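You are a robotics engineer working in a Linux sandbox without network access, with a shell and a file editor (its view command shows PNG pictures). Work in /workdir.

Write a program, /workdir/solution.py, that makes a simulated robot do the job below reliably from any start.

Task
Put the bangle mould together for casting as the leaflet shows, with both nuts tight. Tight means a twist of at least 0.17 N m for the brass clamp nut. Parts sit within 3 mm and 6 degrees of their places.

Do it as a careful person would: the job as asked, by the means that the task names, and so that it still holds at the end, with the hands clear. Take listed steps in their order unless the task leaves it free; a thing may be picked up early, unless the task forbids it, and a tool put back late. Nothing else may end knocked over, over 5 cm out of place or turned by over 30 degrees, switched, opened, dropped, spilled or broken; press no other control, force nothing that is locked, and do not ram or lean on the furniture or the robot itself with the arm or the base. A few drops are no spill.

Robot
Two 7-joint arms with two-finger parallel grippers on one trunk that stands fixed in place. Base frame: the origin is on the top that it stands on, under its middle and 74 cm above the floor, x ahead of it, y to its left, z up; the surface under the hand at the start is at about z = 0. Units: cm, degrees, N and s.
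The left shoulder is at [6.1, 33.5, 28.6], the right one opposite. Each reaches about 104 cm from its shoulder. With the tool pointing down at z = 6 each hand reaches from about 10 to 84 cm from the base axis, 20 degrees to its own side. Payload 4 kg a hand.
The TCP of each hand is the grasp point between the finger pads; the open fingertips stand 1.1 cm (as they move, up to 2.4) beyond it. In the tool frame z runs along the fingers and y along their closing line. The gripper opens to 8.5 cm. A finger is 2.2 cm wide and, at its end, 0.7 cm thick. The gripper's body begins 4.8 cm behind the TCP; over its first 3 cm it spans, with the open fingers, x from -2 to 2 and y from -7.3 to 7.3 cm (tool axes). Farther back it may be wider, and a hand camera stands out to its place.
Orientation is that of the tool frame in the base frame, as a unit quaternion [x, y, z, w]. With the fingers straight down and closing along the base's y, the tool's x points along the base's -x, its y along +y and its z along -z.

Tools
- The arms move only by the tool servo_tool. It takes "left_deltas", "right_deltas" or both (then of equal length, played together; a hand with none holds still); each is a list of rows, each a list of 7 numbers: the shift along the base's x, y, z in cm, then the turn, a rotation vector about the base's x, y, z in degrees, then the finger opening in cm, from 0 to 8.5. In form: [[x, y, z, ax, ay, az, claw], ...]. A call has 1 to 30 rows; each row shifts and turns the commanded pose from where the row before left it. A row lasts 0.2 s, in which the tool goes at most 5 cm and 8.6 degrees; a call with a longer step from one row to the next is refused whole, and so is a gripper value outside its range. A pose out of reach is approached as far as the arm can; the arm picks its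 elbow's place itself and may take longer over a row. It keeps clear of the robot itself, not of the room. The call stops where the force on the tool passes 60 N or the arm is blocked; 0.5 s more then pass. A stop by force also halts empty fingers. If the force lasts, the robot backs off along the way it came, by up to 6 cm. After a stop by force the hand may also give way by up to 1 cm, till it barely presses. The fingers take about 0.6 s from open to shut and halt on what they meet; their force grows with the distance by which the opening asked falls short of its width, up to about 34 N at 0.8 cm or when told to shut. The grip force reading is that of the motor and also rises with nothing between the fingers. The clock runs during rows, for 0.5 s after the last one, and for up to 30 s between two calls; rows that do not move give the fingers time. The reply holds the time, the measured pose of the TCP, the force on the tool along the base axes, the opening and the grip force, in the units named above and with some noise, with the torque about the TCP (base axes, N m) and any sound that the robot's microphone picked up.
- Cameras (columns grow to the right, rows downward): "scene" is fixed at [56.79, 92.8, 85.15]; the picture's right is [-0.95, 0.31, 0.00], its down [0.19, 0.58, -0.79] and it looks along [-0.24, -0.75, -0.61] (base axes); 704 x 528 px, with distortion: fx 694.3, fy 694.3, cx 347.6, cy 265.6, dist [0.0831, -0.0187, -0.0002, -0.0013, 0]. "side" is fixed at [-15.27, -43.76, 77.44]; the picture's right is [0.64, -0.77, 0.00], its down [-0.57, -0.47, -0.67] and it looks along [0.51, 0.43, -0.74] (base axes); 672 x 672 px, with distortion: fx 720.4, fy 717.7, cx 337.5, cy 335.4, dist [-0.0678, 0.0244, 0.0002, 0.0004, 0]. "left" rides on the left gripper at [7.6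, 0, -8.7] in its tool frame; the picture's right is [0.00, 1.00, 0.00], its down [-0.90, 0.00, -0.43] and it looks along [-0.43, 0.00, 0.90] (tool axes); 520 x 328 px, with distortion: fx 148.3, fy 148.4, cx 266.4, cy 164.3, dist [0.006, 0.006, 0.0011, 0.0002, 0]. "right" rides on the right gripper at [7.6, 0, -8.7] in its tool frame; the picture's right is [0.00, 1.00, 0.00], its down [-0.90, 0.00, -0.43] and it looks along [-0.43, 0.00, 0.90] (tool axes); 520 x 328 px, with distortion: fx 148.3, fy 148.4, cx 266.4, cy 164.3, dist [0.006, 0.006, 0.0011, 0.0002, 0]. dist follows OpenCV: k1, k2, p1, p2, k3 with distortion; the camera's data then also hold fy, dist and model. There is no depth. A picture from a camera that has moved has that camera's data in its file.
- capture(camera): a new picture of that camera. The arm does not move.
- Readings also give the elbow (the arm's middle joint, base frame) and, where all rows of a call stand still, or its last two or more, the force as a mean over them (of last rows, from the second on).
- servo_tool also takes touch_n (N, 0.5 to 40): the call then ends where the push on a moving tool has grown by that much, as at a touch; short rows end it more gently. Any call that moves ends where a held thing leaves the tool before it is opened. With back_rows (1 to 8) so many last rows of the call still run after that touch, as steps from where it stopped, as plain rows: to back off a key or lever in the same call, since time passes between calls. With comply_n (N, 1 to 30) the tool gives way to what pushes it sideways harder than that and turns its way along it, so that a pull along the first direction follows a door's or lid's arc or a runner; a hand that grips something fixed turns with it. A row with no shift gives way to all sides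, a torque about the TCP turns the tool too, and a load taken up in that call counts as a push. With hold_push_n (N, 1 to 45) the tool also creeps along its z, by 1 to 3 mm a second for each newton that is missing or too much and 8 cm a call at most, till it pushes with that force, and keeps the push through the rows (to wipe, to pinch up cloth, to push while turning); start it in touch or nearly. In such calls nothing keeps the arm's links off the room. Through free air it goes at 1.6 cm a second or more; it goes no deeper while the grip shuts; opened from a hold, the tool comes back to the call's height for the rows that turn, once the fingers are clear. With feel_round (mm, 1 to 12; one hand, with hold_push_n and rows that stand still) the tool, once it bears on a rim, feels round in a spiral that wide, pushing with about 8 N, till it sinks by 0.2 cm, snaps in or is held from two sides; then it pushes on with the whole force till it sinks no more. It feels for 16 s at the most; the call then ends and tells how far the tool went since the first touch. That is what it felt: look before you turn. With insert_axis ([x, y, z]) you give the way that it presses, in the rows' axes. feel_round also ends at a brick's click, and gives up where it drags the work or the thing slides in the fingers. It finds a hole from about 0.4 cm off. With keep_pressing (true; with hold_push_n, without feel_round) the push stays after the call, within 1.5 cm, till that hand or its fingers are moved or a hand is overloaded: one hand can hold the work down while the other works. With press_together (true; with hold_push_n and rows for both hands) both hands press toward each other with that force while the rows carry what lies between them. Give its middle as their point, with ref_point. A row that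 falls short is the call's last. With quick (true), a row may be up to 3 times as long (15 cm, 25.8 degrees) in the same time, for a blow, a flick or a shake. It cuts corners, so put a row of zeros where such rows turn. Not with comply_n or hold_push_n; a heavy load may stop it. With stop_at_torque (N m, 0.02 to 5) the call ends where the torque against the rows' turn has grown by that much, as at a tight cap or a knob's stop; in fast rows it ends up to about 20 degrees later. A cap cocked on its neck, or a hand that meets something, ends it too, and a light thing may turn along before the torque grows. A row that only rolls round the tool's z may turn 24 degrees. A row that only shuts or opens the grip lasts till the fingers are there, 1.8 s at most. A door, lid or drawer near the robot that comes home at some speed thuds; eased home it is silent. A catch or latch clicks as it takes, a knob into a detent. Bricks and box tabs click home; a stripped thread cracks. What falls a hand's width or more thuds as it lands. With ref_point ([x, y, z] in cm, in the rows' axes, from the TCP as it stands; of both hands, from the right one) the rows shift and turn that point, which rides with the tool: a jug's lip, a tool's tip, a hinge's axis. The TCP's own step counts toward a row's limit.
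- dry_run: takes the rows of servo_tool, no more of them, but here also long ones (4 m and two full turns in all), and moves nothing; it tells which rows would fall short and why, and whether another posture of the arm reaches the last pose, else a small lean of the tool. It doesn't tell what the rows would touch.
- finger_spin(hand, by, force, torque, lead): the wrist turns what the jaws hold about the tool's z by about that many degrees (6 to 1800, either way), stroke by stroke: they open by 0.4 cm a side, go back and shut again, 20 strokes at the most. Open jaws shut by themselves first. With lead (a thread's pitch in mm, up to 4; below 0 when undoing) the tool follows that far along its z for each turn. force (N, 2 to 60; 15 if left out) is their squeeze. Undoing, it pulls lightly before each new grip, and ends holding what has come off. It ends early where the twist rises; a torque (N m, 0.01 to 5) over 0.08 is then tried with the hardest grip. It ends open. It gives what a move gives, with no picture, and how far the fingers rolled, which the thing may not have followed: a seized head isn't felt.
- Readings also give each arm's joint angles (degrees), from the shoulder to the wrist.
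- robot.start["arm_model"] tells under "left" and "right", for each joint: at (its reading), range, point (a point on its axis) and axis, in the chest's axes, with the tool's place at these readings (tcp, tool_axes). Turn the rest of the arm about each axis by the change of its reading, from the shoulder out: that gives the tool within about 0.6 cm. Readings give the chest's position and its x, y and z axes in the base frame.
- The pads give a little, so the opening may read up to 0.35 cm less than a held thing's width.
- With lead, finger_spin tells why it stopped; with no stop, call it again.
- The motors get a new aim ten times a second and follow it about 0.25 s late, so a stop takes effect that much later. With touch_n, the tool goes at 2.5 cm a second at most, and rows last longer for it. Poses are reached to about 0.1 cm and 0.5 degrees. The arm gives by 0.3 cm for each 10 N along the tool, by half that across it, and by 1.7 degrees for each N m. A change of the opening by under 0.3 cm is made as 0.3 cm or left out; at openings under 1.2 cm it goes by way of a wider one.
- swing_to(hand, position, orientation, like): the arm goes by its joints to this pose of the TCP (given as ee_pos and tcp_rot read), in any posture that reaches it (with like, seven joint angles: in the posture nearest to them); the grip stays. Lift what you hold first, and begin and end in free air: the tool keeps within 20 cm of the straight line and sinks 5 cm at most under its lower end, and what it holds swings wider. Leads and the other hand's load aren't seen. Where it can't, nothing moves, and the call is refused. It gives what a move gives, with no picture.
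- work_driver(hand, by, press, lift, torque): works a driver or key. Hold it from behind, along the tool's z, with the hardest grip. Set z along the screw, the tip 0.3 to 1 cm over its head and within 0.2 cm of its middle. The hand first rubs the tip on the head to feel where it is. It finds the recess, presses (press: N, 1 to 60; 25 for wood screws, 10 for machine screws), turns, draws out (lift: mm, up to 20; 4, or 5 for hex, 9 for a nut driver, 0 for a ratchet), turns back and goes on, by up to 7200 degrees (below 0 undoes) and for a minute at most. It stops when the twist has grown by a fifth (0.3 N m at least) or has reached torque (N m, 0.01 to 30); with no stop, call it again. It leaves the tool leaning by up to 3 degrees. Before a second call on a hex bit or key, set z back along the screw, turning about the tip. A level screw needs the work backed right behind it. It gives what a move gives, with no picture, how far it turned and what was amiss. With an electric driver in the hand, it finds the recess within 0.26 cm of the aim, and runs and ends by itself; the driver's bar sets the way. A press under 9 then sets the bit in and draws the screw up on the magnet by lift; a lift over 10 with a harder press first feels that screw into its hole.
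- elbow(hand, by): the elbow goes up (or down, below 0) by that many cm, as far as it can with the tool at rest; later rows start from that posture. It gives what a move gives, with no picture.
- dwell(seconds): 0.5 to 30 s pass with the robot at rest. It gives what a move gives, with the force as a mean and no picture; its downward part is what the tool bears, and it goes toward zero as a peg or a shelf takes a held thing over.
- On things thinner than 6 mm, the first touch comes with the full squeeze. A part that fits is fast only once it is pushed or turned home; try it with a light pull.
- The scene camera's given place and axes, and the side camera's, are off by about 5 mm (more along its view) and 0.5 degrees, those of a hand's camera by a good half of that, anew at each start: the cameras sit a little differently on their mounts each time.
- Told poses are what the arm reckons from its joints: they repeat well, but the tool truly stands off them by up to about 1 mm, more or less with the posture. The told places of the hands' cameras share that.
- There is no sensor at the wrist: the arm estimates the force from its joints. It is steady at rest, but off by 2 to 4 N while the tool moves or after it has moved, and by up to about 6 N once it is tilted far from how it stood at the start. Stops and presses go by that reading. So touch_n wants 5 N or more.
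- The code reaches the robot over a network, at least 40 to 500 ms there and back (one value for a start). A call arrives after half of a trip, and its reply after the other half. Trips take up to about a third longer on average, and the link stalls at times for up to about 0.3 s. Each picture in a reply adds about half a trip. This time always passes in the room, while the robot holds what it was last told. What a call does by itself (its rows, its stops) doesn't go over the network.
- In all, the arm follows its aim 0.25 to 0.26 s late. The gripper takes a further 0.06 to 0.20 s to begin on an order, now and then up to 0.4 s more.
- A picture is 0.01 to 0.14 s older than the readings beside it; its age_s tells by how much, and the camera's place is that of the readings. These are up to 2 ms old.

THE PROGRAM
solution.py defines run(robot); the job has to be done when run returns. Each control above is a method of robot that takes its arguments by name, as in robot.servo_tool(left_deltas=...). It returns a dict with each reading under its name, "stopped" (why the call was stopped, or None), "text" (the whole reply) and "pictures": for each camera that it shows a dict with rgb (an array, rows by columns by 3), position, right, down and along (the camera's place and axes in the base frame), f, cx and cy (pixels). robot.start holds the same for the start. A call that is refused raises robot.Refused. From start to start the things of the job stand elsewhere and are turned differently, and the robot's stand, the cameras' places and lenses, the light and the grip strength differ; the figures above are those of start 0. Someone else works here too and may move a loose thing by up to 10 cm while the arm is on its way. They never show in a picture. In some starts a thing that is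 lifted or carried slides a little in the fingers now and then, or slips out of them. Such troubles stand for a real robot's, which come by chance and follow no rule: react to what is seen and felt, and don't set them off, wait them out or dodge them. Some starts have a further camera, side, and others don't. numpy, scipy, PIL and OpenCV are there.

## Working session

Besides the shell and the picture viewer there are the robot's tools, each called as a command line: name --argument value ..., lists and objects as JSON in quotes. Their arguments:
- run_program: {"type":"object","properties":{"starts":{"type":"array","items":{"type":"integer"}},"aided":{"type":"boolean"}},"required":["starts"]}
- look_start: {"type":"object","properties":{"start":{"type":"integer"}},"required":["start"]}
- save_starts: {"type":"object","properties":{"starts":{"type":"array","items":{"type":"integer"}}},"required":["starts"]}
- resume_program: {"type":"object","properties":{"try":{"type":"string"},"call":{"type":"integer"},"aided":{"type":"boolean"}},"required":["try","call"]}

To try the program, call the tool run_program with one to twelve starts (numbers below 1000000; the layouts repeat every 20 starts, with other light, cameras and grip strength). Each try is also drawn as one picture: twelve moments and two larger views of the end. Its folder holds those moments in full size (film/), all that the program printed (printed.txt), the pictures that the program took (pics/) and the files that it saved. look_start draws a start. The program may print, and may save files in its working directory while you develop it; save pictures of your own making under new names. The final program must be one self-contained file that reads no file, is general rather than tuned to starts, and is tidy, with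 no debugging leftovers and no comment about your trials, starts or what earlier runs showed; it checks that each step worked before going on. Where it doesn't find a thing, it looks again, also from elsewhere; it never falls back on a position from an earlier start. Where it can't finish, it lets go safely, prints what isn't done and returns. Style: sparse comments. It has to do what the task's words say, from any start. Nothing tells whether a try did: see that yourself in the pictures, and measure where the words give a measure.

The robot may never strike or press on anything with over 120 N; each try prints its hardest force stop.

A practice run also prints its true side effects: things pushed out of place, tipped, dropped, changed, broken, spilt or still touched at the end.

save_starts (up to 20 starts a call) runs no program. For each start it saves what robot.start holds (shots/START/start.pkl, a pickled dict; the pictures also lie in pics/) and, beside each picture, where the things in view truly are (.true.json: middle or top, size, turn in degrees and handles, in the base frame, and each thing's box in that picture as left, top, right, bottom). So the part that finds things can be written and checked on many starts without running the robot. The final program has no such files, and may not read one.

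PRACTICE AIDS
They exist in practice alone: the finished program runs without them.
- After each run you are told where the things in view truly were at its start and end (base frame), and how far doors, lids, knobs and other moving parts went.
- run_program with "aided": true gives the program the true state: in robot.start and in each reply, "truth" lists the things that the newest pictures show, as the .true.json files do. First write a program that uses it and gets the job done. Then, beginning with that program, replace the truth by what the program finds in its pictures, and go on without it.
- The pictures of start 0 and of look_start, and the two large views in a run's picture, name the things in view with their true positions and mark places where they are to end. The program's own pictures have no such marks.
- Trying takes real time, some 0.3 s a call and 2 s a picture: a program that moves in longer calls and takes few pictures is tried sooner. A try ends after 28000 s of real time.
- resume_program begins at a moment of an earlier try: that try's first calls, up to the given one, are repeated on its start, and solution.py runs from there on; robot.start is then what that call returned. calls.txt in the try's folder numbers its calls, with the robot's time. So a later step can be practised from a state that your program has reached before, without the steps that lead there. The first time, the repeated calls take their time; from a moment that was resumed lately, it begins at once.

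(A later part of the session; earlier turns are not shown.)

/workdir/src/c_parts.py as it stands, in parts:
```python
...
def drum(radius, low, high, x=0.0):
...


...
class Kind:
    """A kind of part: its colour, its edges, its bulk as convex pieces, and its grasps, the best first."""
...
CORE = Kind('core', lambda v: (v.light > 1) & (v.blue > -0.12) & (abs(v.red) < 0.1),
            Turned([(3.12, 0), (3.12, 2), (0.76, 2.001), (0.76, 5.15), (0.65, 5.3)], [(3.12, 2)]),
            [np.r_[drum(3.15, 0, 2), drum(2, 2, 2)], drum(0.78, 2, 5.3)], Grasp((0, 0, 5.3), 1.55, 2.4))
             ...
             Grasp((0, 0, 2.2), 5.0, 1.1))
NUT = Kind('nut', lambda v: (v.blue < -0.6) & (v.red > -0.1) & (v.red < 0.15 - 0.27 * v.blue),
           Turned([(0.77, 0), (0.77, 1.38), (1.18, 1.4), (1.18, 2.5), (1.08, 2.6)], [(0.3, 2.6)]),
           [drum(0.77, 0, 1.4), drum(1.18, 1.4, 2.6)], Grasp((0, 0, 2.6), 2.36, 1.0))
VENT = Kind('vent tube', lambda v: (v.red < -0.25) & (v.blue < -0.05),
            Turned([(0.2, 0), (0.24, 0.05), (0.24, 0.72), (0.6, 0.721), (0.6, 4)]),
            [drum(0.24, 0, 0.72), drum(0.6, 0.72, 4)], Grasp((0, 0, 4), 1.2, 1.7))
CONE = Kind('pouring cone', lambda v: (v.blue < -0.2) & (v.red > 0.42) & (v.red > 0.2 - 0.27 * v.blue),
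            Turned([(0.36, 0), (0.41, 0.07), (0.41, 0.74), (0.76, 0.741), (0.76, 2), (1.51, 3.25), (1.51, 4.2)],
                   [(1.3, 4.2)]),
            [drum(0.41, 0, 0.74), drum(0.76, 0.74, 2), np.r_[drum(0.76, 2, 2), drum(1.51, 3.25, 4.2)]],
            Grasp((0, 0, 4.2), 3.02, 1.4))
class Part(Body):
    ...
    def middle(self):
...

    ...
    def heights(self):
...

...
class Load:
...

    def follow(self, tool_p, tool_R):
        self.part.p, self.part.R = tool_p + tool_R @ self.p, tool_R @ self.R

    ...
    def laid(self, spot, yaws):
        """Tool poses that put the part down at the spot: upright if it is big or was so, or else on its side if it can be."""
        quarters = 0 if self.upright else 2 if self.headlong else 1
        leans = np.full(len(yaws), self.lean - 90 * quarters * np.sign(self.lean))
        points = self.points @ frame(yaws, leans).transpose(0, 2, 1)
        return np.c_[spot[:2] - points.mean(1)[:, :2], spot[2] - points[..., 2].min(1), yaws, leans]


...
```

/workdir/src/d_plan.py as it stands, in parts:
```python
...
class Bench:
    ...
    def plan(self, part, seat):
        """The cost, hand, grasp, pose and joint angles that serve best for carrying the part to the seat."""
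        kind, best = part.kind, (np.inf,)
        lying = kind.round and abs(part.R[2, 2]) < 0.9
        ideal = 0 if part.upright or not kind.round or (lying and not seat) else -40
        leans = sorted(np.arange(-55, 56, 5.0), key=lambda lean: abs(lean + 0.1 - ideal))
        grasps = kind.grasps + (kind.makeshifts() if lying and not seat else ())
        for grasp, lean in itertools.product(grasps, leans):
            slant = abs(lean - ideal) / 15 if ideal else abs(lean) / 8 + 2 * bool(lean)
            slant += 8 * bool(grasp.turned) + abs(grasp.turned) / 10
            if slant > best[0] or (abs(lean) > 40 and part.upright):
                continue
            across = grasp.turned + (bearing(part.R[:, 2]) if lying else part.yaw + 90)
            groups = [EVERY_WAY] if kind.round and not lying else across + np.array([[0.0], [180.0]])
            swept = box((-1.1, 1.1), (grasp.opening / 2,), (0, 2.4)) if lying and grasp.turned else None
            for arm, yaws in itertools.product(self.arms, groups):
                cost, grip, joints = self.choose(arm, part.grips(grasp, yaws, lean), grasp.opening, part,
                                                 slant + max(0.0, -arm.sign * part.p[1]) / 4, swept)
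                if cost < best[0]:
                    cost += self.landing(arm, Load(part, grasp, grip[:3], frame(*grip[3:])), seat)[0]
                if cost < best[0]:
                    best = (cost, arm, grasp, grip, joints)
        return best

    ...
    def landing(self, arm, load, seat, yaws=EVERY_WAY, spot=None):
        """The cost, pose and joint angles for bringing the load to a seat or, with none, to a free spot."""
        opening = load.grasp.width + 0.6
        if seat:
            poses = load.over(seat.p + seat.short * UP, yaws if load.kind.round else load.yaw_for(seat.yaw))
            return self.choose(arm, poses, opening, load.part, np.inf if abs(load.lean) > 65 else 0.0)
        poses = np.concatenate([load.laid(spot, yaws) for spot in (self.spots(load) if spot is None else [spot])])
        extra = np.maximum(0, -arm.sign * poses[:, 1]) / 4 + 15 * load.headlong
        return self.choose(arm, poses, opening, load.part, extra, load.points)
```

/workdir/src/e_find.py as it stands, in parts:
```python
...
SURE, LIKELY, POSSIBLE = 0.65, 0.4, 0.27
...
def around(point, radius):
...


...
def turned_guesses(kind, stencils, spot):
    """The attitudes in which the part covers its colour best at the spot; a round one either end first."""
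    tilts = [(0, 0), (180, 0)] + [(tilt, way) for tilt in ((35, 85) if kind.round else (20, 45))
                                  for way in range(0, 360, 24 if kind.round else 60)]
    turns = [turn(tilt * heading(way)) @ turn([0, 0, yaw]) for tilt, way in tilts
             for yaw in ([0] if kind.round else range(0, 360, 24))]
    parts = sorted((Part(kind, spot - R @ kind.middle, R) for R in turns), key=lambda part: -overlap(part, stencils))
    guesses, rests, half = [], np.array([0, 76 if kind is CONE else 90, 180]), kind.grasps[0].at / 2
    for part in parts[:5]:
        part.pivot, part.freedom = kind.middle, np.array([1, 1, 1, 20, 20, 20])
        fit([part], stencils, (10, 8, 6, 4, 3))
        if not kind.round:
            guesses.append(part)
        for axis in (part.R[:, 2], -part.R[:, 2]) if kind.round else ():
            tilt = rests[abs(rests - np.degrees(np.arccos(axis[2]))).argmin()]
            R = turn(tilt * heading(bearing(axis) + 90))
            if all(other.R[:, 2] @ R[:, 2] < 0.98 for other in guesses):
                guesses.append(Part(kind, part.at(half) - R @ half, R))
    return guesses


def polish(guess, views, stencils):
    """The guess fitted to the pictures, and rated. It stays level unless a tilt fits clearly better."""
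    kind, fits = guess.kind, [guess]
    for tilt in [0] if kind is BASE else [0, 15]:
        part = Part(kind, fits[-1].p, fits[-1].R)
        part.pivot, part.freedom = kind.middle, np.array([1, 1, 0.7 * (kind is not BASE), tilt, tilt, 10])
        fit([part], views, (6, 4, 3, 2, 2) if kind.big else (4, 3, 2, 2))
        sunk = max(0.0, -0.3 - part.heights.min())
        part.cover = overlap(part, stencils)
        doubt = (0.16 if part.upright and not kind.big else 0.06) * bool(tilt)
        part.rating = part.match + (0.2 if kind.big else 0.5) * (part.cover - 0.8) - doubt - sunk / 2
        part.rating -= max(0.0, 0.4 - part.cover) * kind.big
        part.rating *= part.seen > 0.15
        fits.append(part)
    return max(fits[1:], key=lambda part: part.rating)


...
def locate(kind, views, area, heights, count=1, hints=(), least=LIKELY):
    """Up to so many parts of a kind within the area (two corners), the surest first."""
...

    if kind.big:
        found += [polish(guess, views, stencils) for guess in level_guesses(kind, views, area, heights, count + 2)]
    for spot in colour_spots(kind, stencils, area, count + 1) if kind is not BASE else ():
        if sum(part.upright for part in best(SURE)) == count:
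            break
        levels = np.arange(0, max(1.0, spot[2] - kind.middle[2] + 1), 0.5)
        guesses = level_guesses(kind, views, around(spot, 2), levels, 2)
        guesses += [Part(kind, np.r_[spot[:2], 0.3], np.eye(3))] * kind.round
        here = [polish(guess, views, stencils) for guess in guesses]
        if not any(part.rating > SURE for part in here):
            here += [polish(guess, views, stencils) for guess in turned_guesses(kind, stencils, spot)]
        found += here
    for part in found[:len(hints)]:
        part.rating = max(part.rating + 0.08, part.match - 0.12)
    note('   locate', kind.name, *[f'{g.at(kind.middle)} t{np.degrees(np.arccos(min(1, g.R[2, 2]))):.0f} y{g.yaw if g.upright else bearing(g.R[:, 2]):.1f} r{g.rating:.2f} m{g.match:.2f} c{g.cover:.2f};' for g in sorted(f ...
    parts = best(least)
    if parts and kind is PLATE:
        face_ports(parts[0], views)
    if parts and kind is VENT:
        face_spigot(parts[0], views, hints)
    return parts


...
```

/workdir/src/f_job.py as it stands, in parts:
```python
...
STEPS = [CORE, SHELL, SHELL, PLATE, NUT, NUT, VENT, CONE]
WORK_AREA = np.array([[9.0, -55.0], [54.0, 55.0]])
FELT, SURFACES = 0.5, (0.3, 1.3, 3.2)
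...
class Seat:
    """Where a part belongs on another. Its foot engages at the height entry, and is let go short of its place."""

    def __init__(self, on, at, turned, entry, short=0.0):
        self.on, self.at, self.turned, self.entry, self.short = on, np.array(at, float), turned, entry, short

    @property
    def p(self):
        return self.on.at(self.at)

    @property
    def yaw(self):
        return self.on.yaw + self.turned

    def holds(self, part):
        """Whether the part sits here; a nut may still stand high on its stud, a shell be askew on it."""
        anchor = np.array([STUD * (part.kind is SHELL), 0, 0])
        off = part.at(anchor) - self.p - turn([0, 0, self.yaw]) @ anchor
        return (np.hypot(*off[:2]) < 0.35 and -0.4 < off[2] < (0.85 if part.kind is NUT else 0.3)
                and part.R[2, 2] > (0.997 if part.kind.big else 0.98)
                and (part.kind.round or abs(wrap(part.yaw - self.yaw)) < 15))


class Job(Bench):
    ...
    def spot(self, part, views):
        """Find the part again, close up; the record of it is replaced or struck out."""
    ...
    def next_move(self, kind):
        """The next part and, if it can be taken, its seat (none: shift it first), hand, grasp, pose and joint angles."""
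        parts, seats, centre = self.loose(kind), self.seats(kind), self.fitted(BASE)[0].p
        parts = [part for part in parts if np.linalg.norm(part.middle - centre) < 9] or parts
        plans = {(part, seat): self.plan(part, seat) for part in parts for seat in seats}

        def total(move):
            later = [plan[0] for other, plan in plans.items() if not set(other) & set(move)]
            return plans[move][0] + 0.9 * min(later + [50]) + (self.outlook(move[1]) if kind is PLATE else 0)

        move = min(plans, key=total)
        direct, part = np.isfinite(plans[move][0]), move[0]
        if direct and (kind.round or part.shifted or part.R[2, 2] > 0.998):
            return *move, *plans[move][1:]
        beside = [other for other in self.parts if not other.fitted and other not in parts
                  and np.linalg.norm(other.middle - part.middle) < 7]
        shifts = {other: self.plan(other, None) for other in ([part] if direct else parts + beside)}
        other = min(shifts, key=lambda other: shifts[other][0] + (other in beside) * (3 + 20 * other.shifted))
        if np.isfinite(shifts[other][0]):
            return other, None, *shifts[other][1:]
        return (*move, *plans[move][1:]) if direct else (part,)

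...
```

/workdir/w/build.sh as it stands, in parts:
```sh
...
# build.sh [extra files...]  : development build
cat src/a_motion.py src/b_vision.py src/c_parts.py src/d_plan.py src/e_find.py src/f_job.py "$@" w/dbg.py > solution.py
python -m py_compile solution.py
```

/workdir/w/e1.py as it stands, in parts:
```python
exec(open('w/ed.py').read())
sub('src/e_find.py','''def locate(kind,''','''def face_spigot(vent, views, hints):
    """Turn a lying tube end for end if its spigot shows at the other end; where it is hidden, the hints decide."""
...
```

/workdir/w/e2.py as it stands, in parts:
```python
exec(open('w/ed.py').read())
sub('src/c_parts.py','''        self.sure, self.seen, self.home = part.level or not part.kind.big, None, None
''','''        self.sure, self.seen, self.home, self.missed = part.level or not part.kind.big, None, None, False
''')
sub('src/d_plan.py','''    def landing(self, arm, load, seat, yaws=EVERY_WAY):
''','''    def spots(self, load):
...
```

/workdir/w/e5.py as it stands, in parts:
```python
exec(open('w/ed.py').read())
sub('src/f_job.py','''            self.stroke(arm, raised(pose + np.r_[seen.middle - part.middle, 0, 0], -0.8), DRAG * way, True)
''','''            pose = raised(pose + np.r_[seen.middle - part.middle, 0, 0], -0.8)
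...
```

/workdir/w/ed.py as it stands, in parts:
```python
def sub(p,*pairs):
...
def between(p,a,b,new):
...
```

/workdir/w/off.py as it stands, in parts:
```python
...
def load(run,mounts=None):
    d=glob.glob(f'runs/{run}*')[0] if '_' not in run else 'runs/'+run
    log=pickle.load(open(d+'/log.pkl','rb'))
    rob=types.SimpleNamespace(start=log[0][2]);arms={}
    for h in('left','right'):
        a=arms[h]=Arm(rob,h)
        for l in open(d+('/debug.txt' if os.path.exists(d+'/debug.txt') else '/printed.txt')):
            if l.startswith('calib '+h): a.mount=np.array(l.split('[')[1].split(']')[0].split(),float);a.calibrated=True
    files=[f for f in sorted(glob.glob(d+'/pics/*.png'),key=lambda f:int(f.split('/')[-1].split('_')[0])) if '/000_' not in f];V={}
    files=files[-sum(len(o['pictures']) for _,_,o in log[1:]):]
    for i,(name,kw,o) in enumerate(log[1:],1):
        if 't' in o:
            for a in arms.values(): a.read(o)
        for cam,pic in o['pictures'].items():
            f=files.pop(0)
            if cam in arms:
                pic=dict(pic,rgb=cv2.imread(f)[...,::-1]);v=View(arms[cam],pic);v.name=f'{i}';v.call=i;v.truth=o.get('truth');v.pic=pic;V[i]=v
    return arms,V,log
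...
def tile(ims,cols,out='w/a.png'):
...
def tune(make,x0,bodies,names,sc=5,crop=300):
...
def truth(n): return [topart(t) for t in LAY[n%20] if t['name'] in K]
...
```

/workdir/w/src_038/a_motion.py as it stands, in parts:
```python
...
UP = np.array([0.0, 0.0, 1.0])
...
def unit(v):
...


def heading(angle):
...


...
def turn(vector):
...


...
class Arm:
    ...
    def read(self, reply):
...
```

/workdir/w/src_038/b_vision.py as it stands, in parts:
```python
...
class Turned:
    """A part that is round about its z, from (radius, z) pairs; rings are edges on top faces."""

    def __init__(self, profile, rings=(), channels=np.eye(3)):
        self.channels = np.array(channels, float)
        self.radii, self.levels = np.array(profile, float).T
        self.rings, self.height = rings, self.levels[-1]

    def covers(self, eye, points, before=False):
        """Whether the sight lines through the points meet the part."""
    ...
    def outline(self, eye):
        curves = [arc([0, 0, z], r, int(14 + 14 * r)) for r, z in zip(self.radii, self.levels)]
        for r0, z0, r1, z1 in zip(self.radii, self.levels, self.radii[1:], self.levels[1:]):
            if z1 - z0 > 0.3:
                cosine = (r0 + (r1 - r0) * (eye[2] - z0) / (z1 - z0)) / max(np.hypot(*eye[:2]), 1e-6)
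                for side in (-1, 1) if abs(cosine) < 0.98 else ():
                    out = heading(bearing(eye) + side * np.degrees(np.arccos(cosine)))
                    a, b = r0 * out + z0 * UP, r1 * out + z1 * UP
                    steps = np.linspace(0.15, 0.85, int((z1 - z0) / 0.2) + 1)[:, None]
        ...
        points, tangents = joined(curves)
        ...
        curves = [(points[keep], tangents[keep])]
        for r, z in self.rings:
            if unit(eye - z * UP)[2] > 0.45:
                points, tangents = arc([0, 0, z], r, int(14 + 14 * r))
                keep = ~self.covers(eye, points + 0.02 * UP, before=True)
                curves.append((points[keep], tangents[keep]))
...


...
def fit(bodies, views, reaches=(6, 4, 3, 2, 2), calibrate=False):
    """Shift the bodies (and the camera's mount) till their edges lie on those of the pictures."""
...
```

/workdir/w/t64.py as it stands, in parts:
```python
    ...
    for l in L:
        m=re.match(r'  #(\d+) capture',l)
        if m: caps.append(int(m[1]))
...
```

View /workdir/w/a.png

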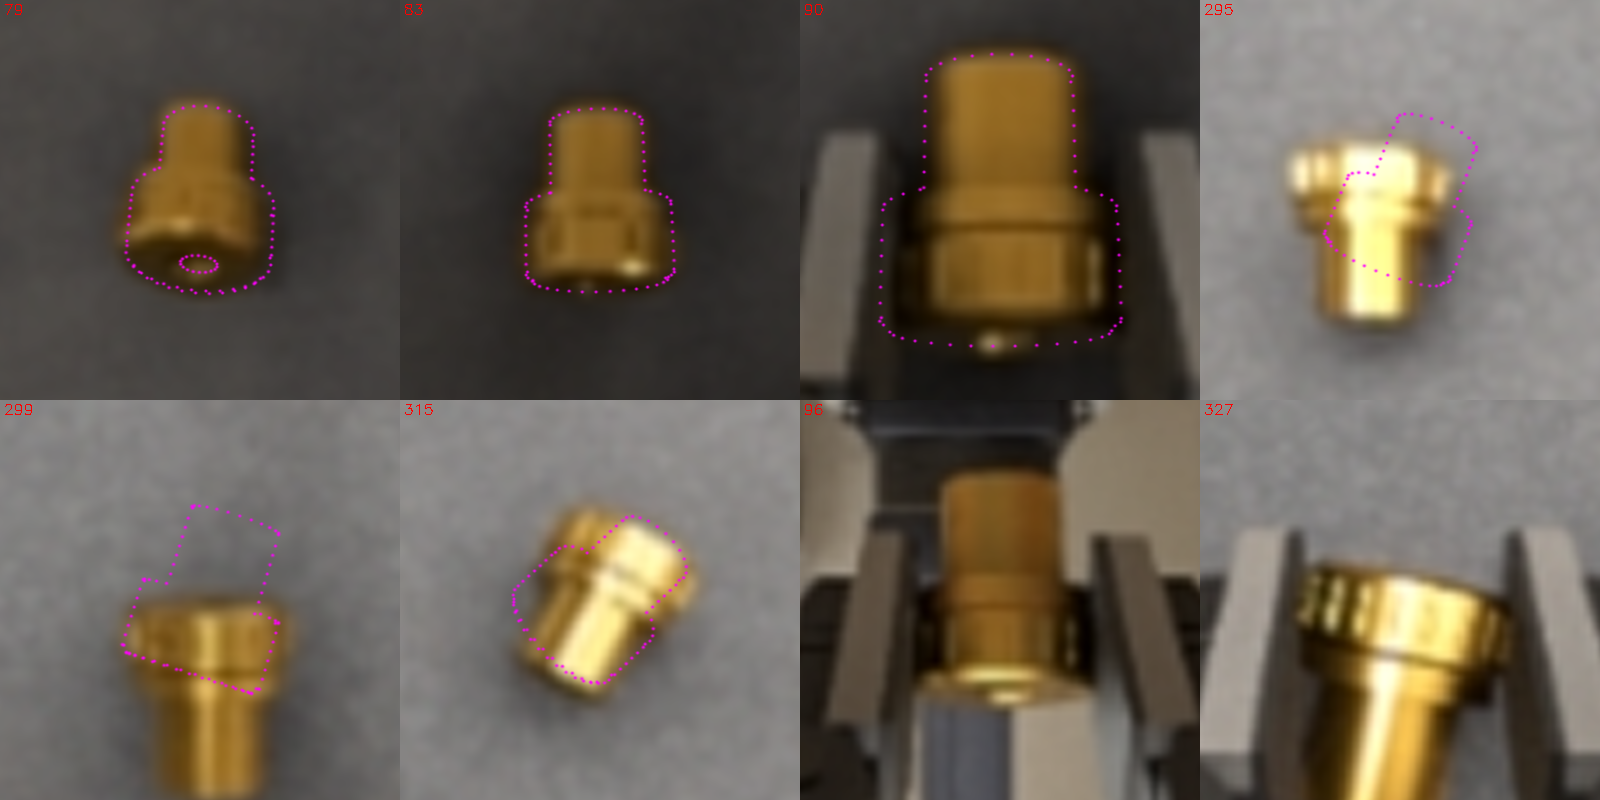

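```bash
cd /workdir; cat > w/t70.py <<'EOF'
exec(open('w/off.py').read())
arms,V,log=load('041_start86')
def lying(mid,t,ax): R=turn(t*heading(ax+90));g=Part(NUT,np.array(mid)-R@NUT.middle,R);g.pivot=NUT.middle;g.freedom=np.array([1,1,1,15,15,15.]);return g
def make(x): return Turned([(x[0],0),(x[0],x[1]),(x[2],x[1]+.001),(x[2],x[3]),(x[4],x[3]+.001),(x[4],2.5),(x[4]-.1,2.6)],[(0.3,2.6)])
x0=[.72,1.4,.97,1.8,1.18]
B=[(lying([38.49,-13.0,1.3],76,121.2),[V[c] for c in(79,81,83)]),(lying([38.32,23.3,1.5],76,90),[V[c] for c in(295,297,299,315,319)]),(lying([38.34,24.33,1.5],180,0),[V[c] for c in(337,339,343,345,347)]),(lying([34.04,-23.2,1.95],0,0),[V[c] for c in(44,46,48)])]
for g,vs in B:
    g.shape=make(x0);fit([g],vs,(8,6,4,3,2,2));print(g.middle,g.R[:,2],g.match)
ims=tune(make,x0,B,'shank z1 collar z2 head',8,300)
for g,vs in B: print(g.middle,g.R[:,2],g.heights.min())
tile(ims,6)
EOF
python w/t70.py
```

```text
[ 38.493 -12.907   1.429] [-0.504  0.834  0.225] 0.595895421291033
[38.249 23.14   1.581] [0.023 0.951 0.309] 0.6645774250151545
[38.357 24.283  2.192] [-0.026  0.129 -0.991] 0.6591283775444676
[ 33.924 -23.174   1.914] [ 0.136 -0.034  0.99 ] 0.6816655958101123
{'shank': 0.66, 'z1': 1.425, 'collar': 0.89, 'z2': 2.0, 'head': 1.16} [(array([ 39.221, -14.114,   1.21 ]), np.float64(0.6)), (array([38.221, 21.74 ,  1.257]), np.float64(0.74)), (array([38.344, 24.204,  3.721]), np.float64(0.72)), (array([ 33.648, -23.138,   0.535]), np.float64(0.7))]
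[ 38.486 -12.924   1.531] [-0.512  0.829  0.224] 0.3749950570502435
[38.247 23.096  1.723] [0.018 0.945 0.325] 0.5284599121015945
[38.347 24.298  2.289] [ 0.002  0.065 -0.998] 1.0505504163375035
[ 33.892 -23.18    1.948] [ 0.171 -0.03   0.985] 0.40330494526155825
```

View /workdir/w/a.png

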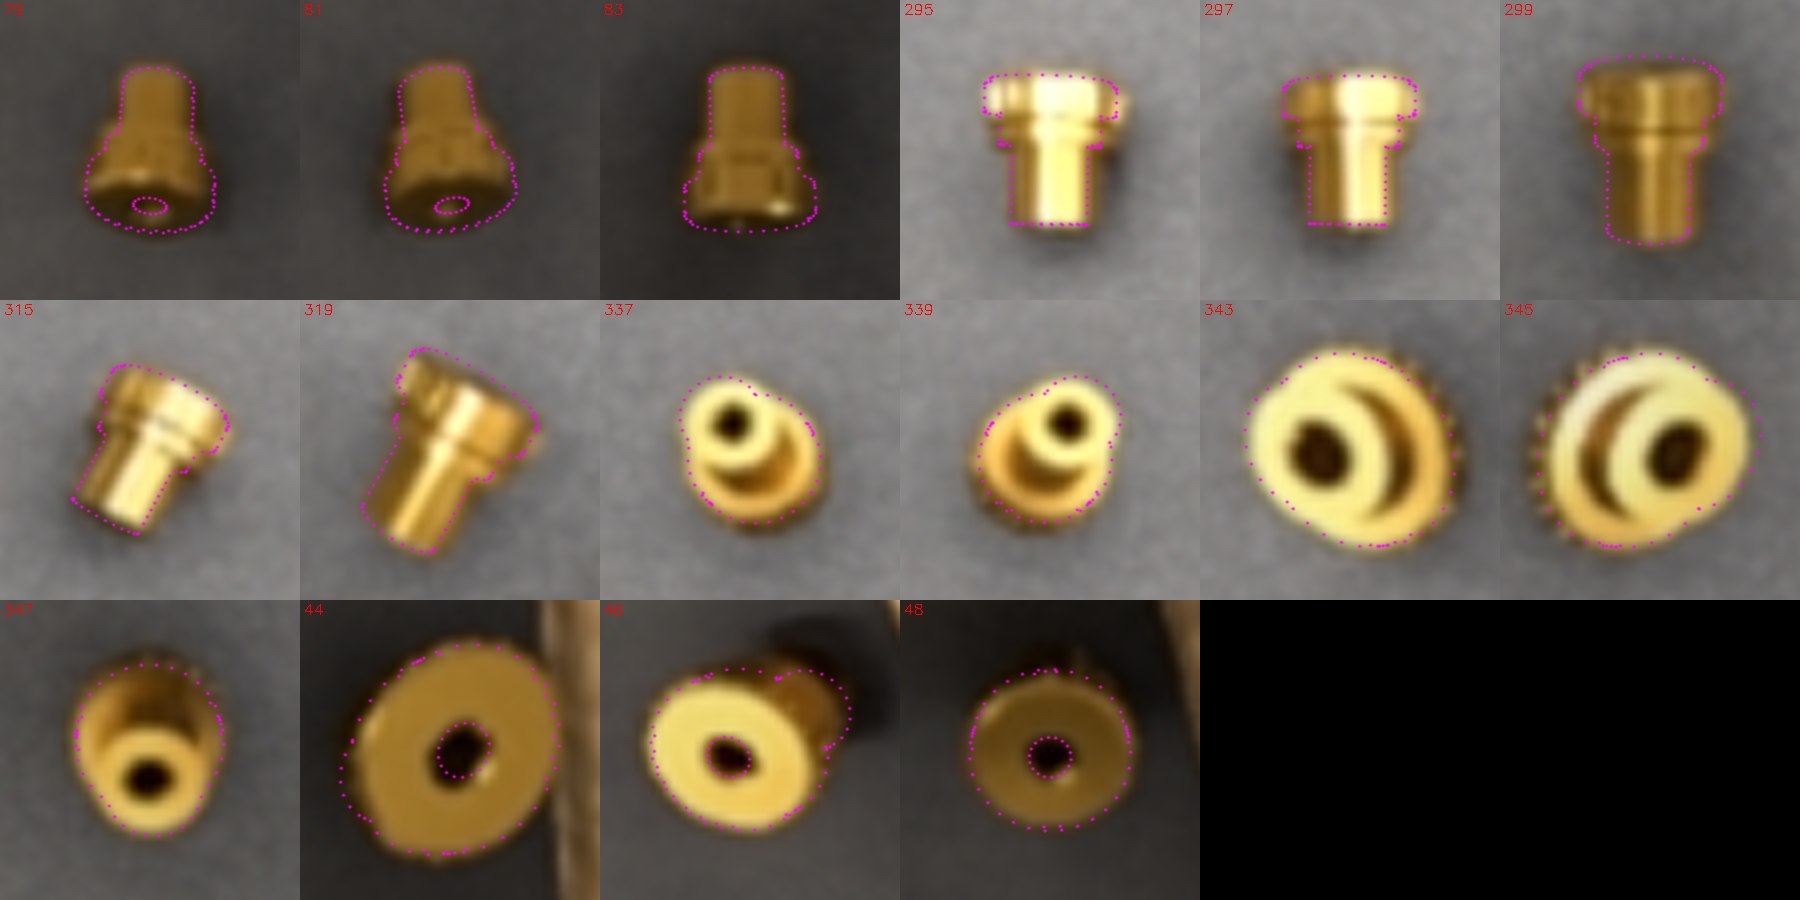

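```bash
cd /workdir; cat > w/e6.py <<'EOF'
exec(open('w/ed.py').read())
sub('src/b_vision.py','''    """A part that is round about its z, from (radius, z) pairs; rings are edges on top faces."""''','''    """A part that is round about its z, from (radius, z) pairs; rings (radius, z, facing) are edges on flat faces."""''',
'''        for r, z in self.rings:
            if unit(eye - z * UP)[2] > 0.45:
''','''        for r, z, facing in self.rings:
            if facing * unit(eye - z * UP)[2] > 0.45:
''','points + 0.02 * UP, before','points + 0.02 * facing * UP, before')
sub('src/c_parts.py','[(3.12, 2)]','[(3.12, 2, 1)]','[(1.3, 4.2)]','[(1.3, 4.2, 1)]','[(0.3, 2.6)]','[(0.3, 2.6, 1)]')
EOF
python w/e6.py; cat > w/t70.py <<'EOF'
exec(open('w/off.py').read())
arms,V,log=load('041_start86');_,V2,_=load('038_start90');_,V3,_=load('038_start84')
def lying(mid,t,ax,fr=(1,1,0,0,0,15.)): R=turn(t*heading(ax+90));g=Part(NUT,np.array(mid)-R@NUT.middle,R);g.pivot=NUT.middle;g.freedom=np.array(fr);return g
def make(x): return Turned([(x[0],0),(x[0],x[1]),(x[2],x[1]+.001),(x[2],x[3]),(x[4],x[3]+.001),(x[4],2.5),(x[4]-.1,2.6)],[(x[5],2.6,1),(x[6],0,-1),(x[0],0,-1),(x[2],x[1],-1)])
x0=[.7,1.45,.97,1.85,1.18,.3,.3];m=NUT.middle[2];print(m)
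zl=.5+.7*np.sin(np.radians(75.5))+m*np.cos(np.radians(75.5))
B=[(lying([38.49,-13.0,zl],75.5,121.2),[V[c] for c in(79,81,83)]),(lying([38.32,23.3,zl],75.5,90),[V[c] for c in(295,297,299,315,319)]),(lying([38.34,24.33,3.1-m],180,0),[V[c] for c in(337,339,343,345,347)]),(lying([35.95,-1,2.6-m],180,0),[V[c] for c in(3,5,7)]),(lying([34.04,-23.2,.5+m],0,0),[V[c] for c in(44,46,48)])]
for g,vs in B:
    g.shape=make(x0);fit([g],vs,(8,6,4,3,2,2));print(g.middle,g.R[:,2],g.match)
ims=tune(make,x0,B,'shank z1 collar z2 head hole hole2',8,260)
tile(ims,7)
EOF
python w/t70.py
```

```text
1.434782608695651
[ 38.483 -12.889   1.537] [-0.5    0.829  0.25 ] 0.5790813615566385
[38.247 23.119  1.537] [0.026 0.968 0.25 ] 0.6716688182419929
[38.39  24.392  1.665] [ 0. -0. -1.] 0.47575570838260467
[36.013 -0.928  1.165] [ 0. -0. -1.] 0.43466042471892696
[ 34.061 -23.205   1.935] [0. 0. 1.] 0.6852987792578785
{'shank': 0.805, 'z1': 1.49, 'collar': 1.17, 'z2': 1.87, 'head': 1.18, 'hole': 0.29, 'hole2': 0.36} [(array([ 39.272, -13.999,   1.178]), np.float64(0.49)), (array([38.229, 21.738,  1.178]), np.float64(0.61)), (array([38.344, 24.329,  3.1  ]), np.float64(0.84)), (array([35.938, -0.993,  2.6  ]), np.float64(0.73)), (array([ 34.047, -23.204,   0.5  ]), np.float64(0.68))]
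```

View /workdir/w/a.png

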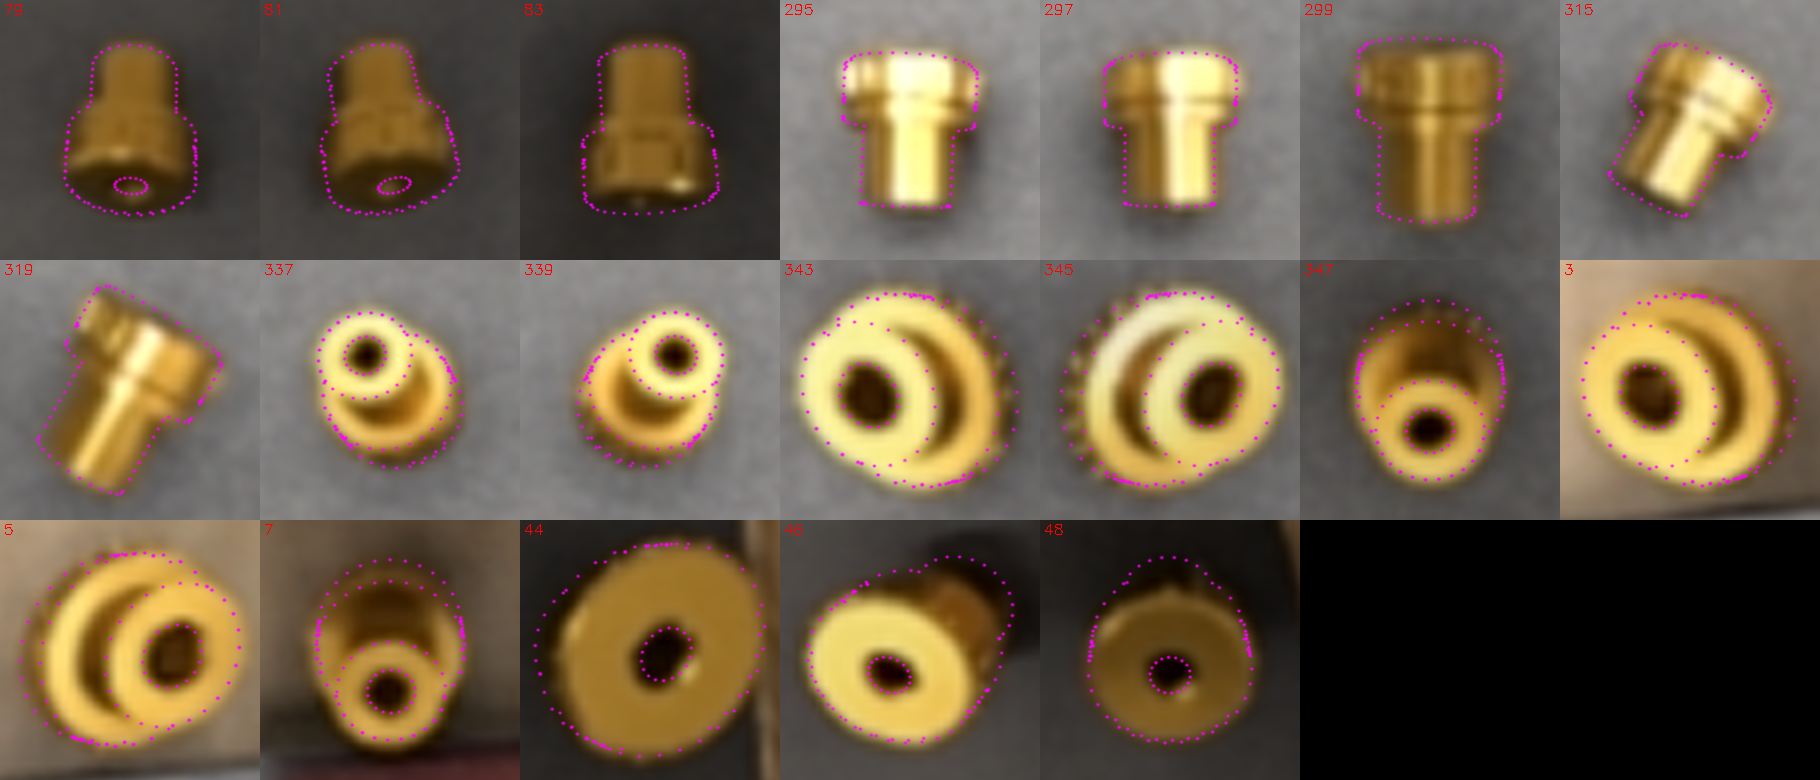

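```bash
cd /workdir; cat > w/e7.py <<'EOF'
exec(open('w/ed.py').read())
between('src/c_parts.py',"NUT = Kind('nut'","           [drum(0.77",'''NUT = Kind('nut', lambda v: ((v.blue < np.clip(-0.2 - 2.2 * v.red, -0.6, -0.25)) & (v.red > -0.1)
                             & (v.red < 0.15 - 0.27 * v.blue)),
           Turned([(0.77, 0), (0.77, 1.42), (1.16, 1.44), (1.18, 2.5), (1.08, 2.6)],
                  [(0.3, 2.6, 1), (0.35, 0, -1), (0.77, 0, -1), (1.16, 1.44, -1)]),
''')
sub('src/e_find.py','''np.array([0, 76 if kind is CONE else 90, 180])''','''np.array([0, 35, 90 if kind is VENT else 76, 180])''',
'''        doubt = (0.16 if part.upright and not kind.big else 0.06) * bool(tilt)
''','''        doubt = (0.16 if part.R[2, 2] > 0.7 and not kind.big else 0.06) * bool(tilt or 0.7 < part.R[2, 2] < 0.9)
        doubt += 0.15 * (kind is VENT and part.R[2, 2] < -0.9)
''','''        guesses += [Part(kind, np.r_[spot[:2], 0.3], np.eye(3))] * kind.round
''','''        if kind.round:
            guesses += [Part(kind, np.r_[spot[:2], 0.3 + kind.shape.height * over], turn([180 * over, 0, 0])) for over in (0, 1)]
''','np.arccos(min(1, g.R[2, 2]))','np.arccos(np.clip(g.R[2, 2], -1, 1))')
between('src/c_parts.py','    @property\n    def headlong','    def follow','''    @property
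    def quarters(self):
        """By how many quarter turns from upright the part is to be put down; a nut is stood up if it can be."""
        if self.upright or (self.kind is NUT and abs(self.lean) < 60):
            return 0
        return 1 if abs(self.lean) < 152 else 2

''')
between('src/c_parts.py','        """Tool poses that put the part down at the spot','        points = self.points @','''        """Tool poses that put the part down at the spot."""
        leans = np.full(len(yaws), self.lean - 90 * self.quarters * np.sign(self.lean))
''')
sub('src/d_plan.py','15 * load.headlong','(0, 8 * (load.kind is NUT), 15)[load.quarters]',
'(lying and not seat) else -40','(lying and not seat and kind is not NUT) else -40')
sub('src/f_job.py','''        if direct and (kind.round or part.shifted or part.R[2, 2] > 0.998):
''','''        ready = part.upright if kind is NUT else kind.round or part.shifted or part.R[2, 2] > 0.998
        if direct and ready:
''')
EOF
python w/e7.py; cat > w/t71.py <<'EOF'
# regression of small-part finding: t71.py RUNGLOB
exec(open('w/off.py').read());import re
last=[]
def note(*a):
    if a[0]=='   locate': last[:]=a[2:]
KN={k.name:k for k in STEPS}
def tl(g): return np.degrees(np.arccos(np.clip(g.R[2,2],-1,1)))
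for pat in sys.argv[1:]:
  for d in sorted(glob.glob(f'runs/{pat}')):
    arms,V,log=load(d[5:]);n=int(d.split('start')[1]);caps=[];R={};pick=False
    L=open(d+'/debug.txt').read().split('\n')
    if not L[0].startswith('DRAG'):
        sv=[V[c] for c in sorted(V) if V[c].tool_p[2]>20 and abs(V[c].tool_p[0]-27)<1.5][:6]
        for kind in (NUT,VENT,CONE):
            T=[t for t in truth(n) if t.kind is kind];F=locate(kind,sv,WORK_AREA,SURFACES,len(T),least=POSSIBLE)
            for t in T:
                f=min(F,key=lambda f:np.linalg.norm(f.middle-t.middle),default=None)
                if f is None or np.linalg.norm((f.middle-t.middle)[:2])>.8 or f.R[:,2]@t.R[:,2]<.9: print(d[5:],'SURVEY',kind.name,t.middle,'t%.0f'%tl(t),*last)
                else: R.setdefault('s'+kind.name[:4],[]).append(round(f.rating,2))
    for l in L:
        m=re.match(r'  #(\d+) capture',l)
        if m: caps.append(int(m[1]))
        if l.startswith(('PICK','DRAG')): caps=[];pick=True
        m=re.match(r'   locate (\S.*?) \[(.*?)\] t(\d+) y(\S+) r(\S+)',l)
        if m and pick and not KN[m[1]].big and caps:
            kind=KN[m[1]];mid=np.array(m[2].split(),float);t=int(m[3]);A=turn(t*heading(float(m[4])+90));h=Part(kind,mid-A@kind.middle,A)
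            F=locate(kind,[V[c] for c in caps[-3:]],around(mid,2.5),{.3,round(h.heights.min(),1)},hints=[h,Part(kind,h.p+1.2*UP,A)])
            if not F or np.linalg.norm(F[0].middle-mid)>.2 or F[0].R[:,2]@A[:,2]<.98: print(d[5:],caps[-1],m[1],mid,t,m[5],'->',*last)
            else: R.setdefault(kind.name[:4],[]).append(round(F[0].rating-float(m[5]),2))
        if m: pick=False
    print(d[5:],str(R).replace('np.float64','').replace('(','').replace(')',''),flush=True)
EOF
(python w/t71.py 041_start86 '038_start8[2-5]' > w/o1.txt 2>&1 &  python w/t71.py '038_start8[6-9]' '038_start9*' > w/o2.txt 2>&1; wait); cat w/o1.txt w/o2.txt | sed 's/  */ /g' | cut -c1-200
```

```text
041_start86 275 nut [29.55 4.97 7.35] 178 0.63 -> [29.782 4.955 8.071] t178 y-7.2 r0.47 m0.51 c0.55; [29.093 4.905 5.714] t35 y10.1 r0.44 m0.69 c0.63;
041_start86 299 nut [38.32 24.15 1.71] 90 0.34 -> [38.244 23.145 1.464] t76 y88.0 r0.51 m0.64 c0.54; [38.375 24.16 1.551] t90 y-96.0 r0.34 m0.46 c0.32;
041_start86 319 nut [38.32 23.29 1.78] 173 0.48 -> [38.277 23.151 1.35 ] t76 y86.4 r0.52 m0.66 c0.51; [38.329 23.313 1.678] t173 y-44.5 r0.46 m0.53 c0.49;
041_start86 347 nut [38.34 24.33 1.36] 0 0.41 -> [38.346 24.326 1.746] t180 y-90.0 r0.80 m0.80 c0.81; [38.346 24.333 1.36 ] t0 y0.0 r0.64 m0.56 c0.80;
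041_start86 360 nut [38.33 24.31 1.28] 0 0.42 -> [38.338 24.306 1.715] t180 y-90.0 r0.80 m0.81 c0.80; [38.334 24.311 1.295] t0 y0.0 r0.65 m0.57 c0.80;
041_start86 373 nut [38.32 24.35 1.24] 0 0.38 -> [38.332 24.351 1.607] t180 y-90.0 r0.70 m0.69 c0.82; [38.327 24.35 1.26 ] t0 y0.0 r0.61 m0.53 c0.81;
041_start86 391 nut [38.35 24.31 1.6 ] 0 0.44 -> [38.355 24.31 1.686] t180 y-90.0 r0.80 m0.79 c0.81; [38.356 24.313 1.408] t0 y0.0 r0.64 m0.57 c0.78;
041_start86 {'nut': [0.28, -0.02, 0.06, 0.0, 0.05, 0.04, 0.03, 0.04, 0.04, 0.3]}
038_start82 {'snut': [0.7, 0.73], 'svent': [0.75], 'spour': [0.76], 'nut': [0.06, 0.06, 0.06], 'vent': [-0.01], 'pour': [-0.0]}
038_start83 {'snut': [0.66, 0.68], 'svent': [0.64], 'spour': [0.77], 'nut': [0.03, 0.03], 'vent': [0.0], 'pour': [0.01, -0.0, -0.0]}
038_start84 SURVEY pouring cone [ 24.845 -22.321 1.65 ] t75 [ 24.876 -22.595 1.713] t76 y-83.9 r0.83 m0.79 c0.89; [ 24.876 -22.596 1.71 ] t76 y-84.0 r0.83 m0.79 c0.89;
038_start84 {'snut': [0.73, 0.77], 'svent': [0.72], 'nut': [0.04, 0.03], 'vent': [-0.0], 'pour': [0.01]}
038_start85 {'snut': [0.59, 0.76], 'svent': [0.85], 'spour': [0.67], 'nut': [0.03, 0.06], 'vent': [-0.0], 'pour': [0.0]}
038_start86 {'snut': [0.66, 0.67], 'svent': [0.72], 'spour': [0.72], 'nut': [0.08]}
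038_start87 {'snut': [0.65, 0.75], 'svent': [0.85], 'spour': [0.71], 'nut': [0.16, 0.09], 'vent': [0.0], 'pour': [-0.0]}
038_start88 {'snut': [0.72, 0.79], 'svent': [0.92], 'spour': [0.83], 'nut': [0.02, 0.05], 'vent': [0.0], 'pour': [0.0]}
038_start90 {'snut': [0.76, 0.68], 'svent': [0.73], 'spour': [0.72], 'nut': [0.03, 0.05], 'vent': [-0.0], 'pour': [0.0]}
038_start91 SURVEY vent tube [ 20.295 -28.051 0.6 ] t90 [ 20.408 -27.774 1.023] t100 y-99.2 r0.73 m0.81 c0.76; [ 20.415 -27.777 1.015] t100 y-100.0 r0.71 m0.80 c0.76;
038_start91 386 vent tube [ 20.07 -28.83 0.16] 90 0.84 -> [ 20.061 -28.832 0.116] t90 y83.4 r0.80 m0.80 c0.79; [ 20.061 -28.835 0.065] t90 y83.4 r0.77 m0.81 c0.79;
038_start91 {'snut': [0.72, 0.72], 'spour': [0.73], 'nut': [0.08, 0.03], 'pour': [-0.0], 'vent': [0.08, 0.08, 0.01, 0.02, -0.01, -0.02, 0.01, -0.0, -0.0, -0.0, -0.0, 0.0, -0.0]}
038_start92 {'snut': [0.72, 0.67], 'svent': [0.73], 'spour': [0.73], 'nut': [0.04, 0.03], 'vent': [-0.0], 'pour': [0.0]}
038_start94 454 pouring cone [ 43.67 -32.45 1.52] 75 0.19 -> [ 43.683 -32.416 1.42 ] t75 y-125.6 r0.35 m0.39 c0.57; [ 43.643 -32.397 1.669] t76 y-123.9 r0.18 m0.30 c0.54;
038_start94 {'snut': [0.68, 0.7], 'svent': [0.78], 'spour': [0.66], 'nut': [0.08, 0.06], 'vent': [0.0], 'pour': [-0.01, 0.06, 0.0]}
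038_start98 {'snut': [0.73, 0.81], 'svent': [0.9], 'spour': [0.76], 'nut': [0.04, 0.04], 'vent': [-0.0], 'pour': [0.0]}
```

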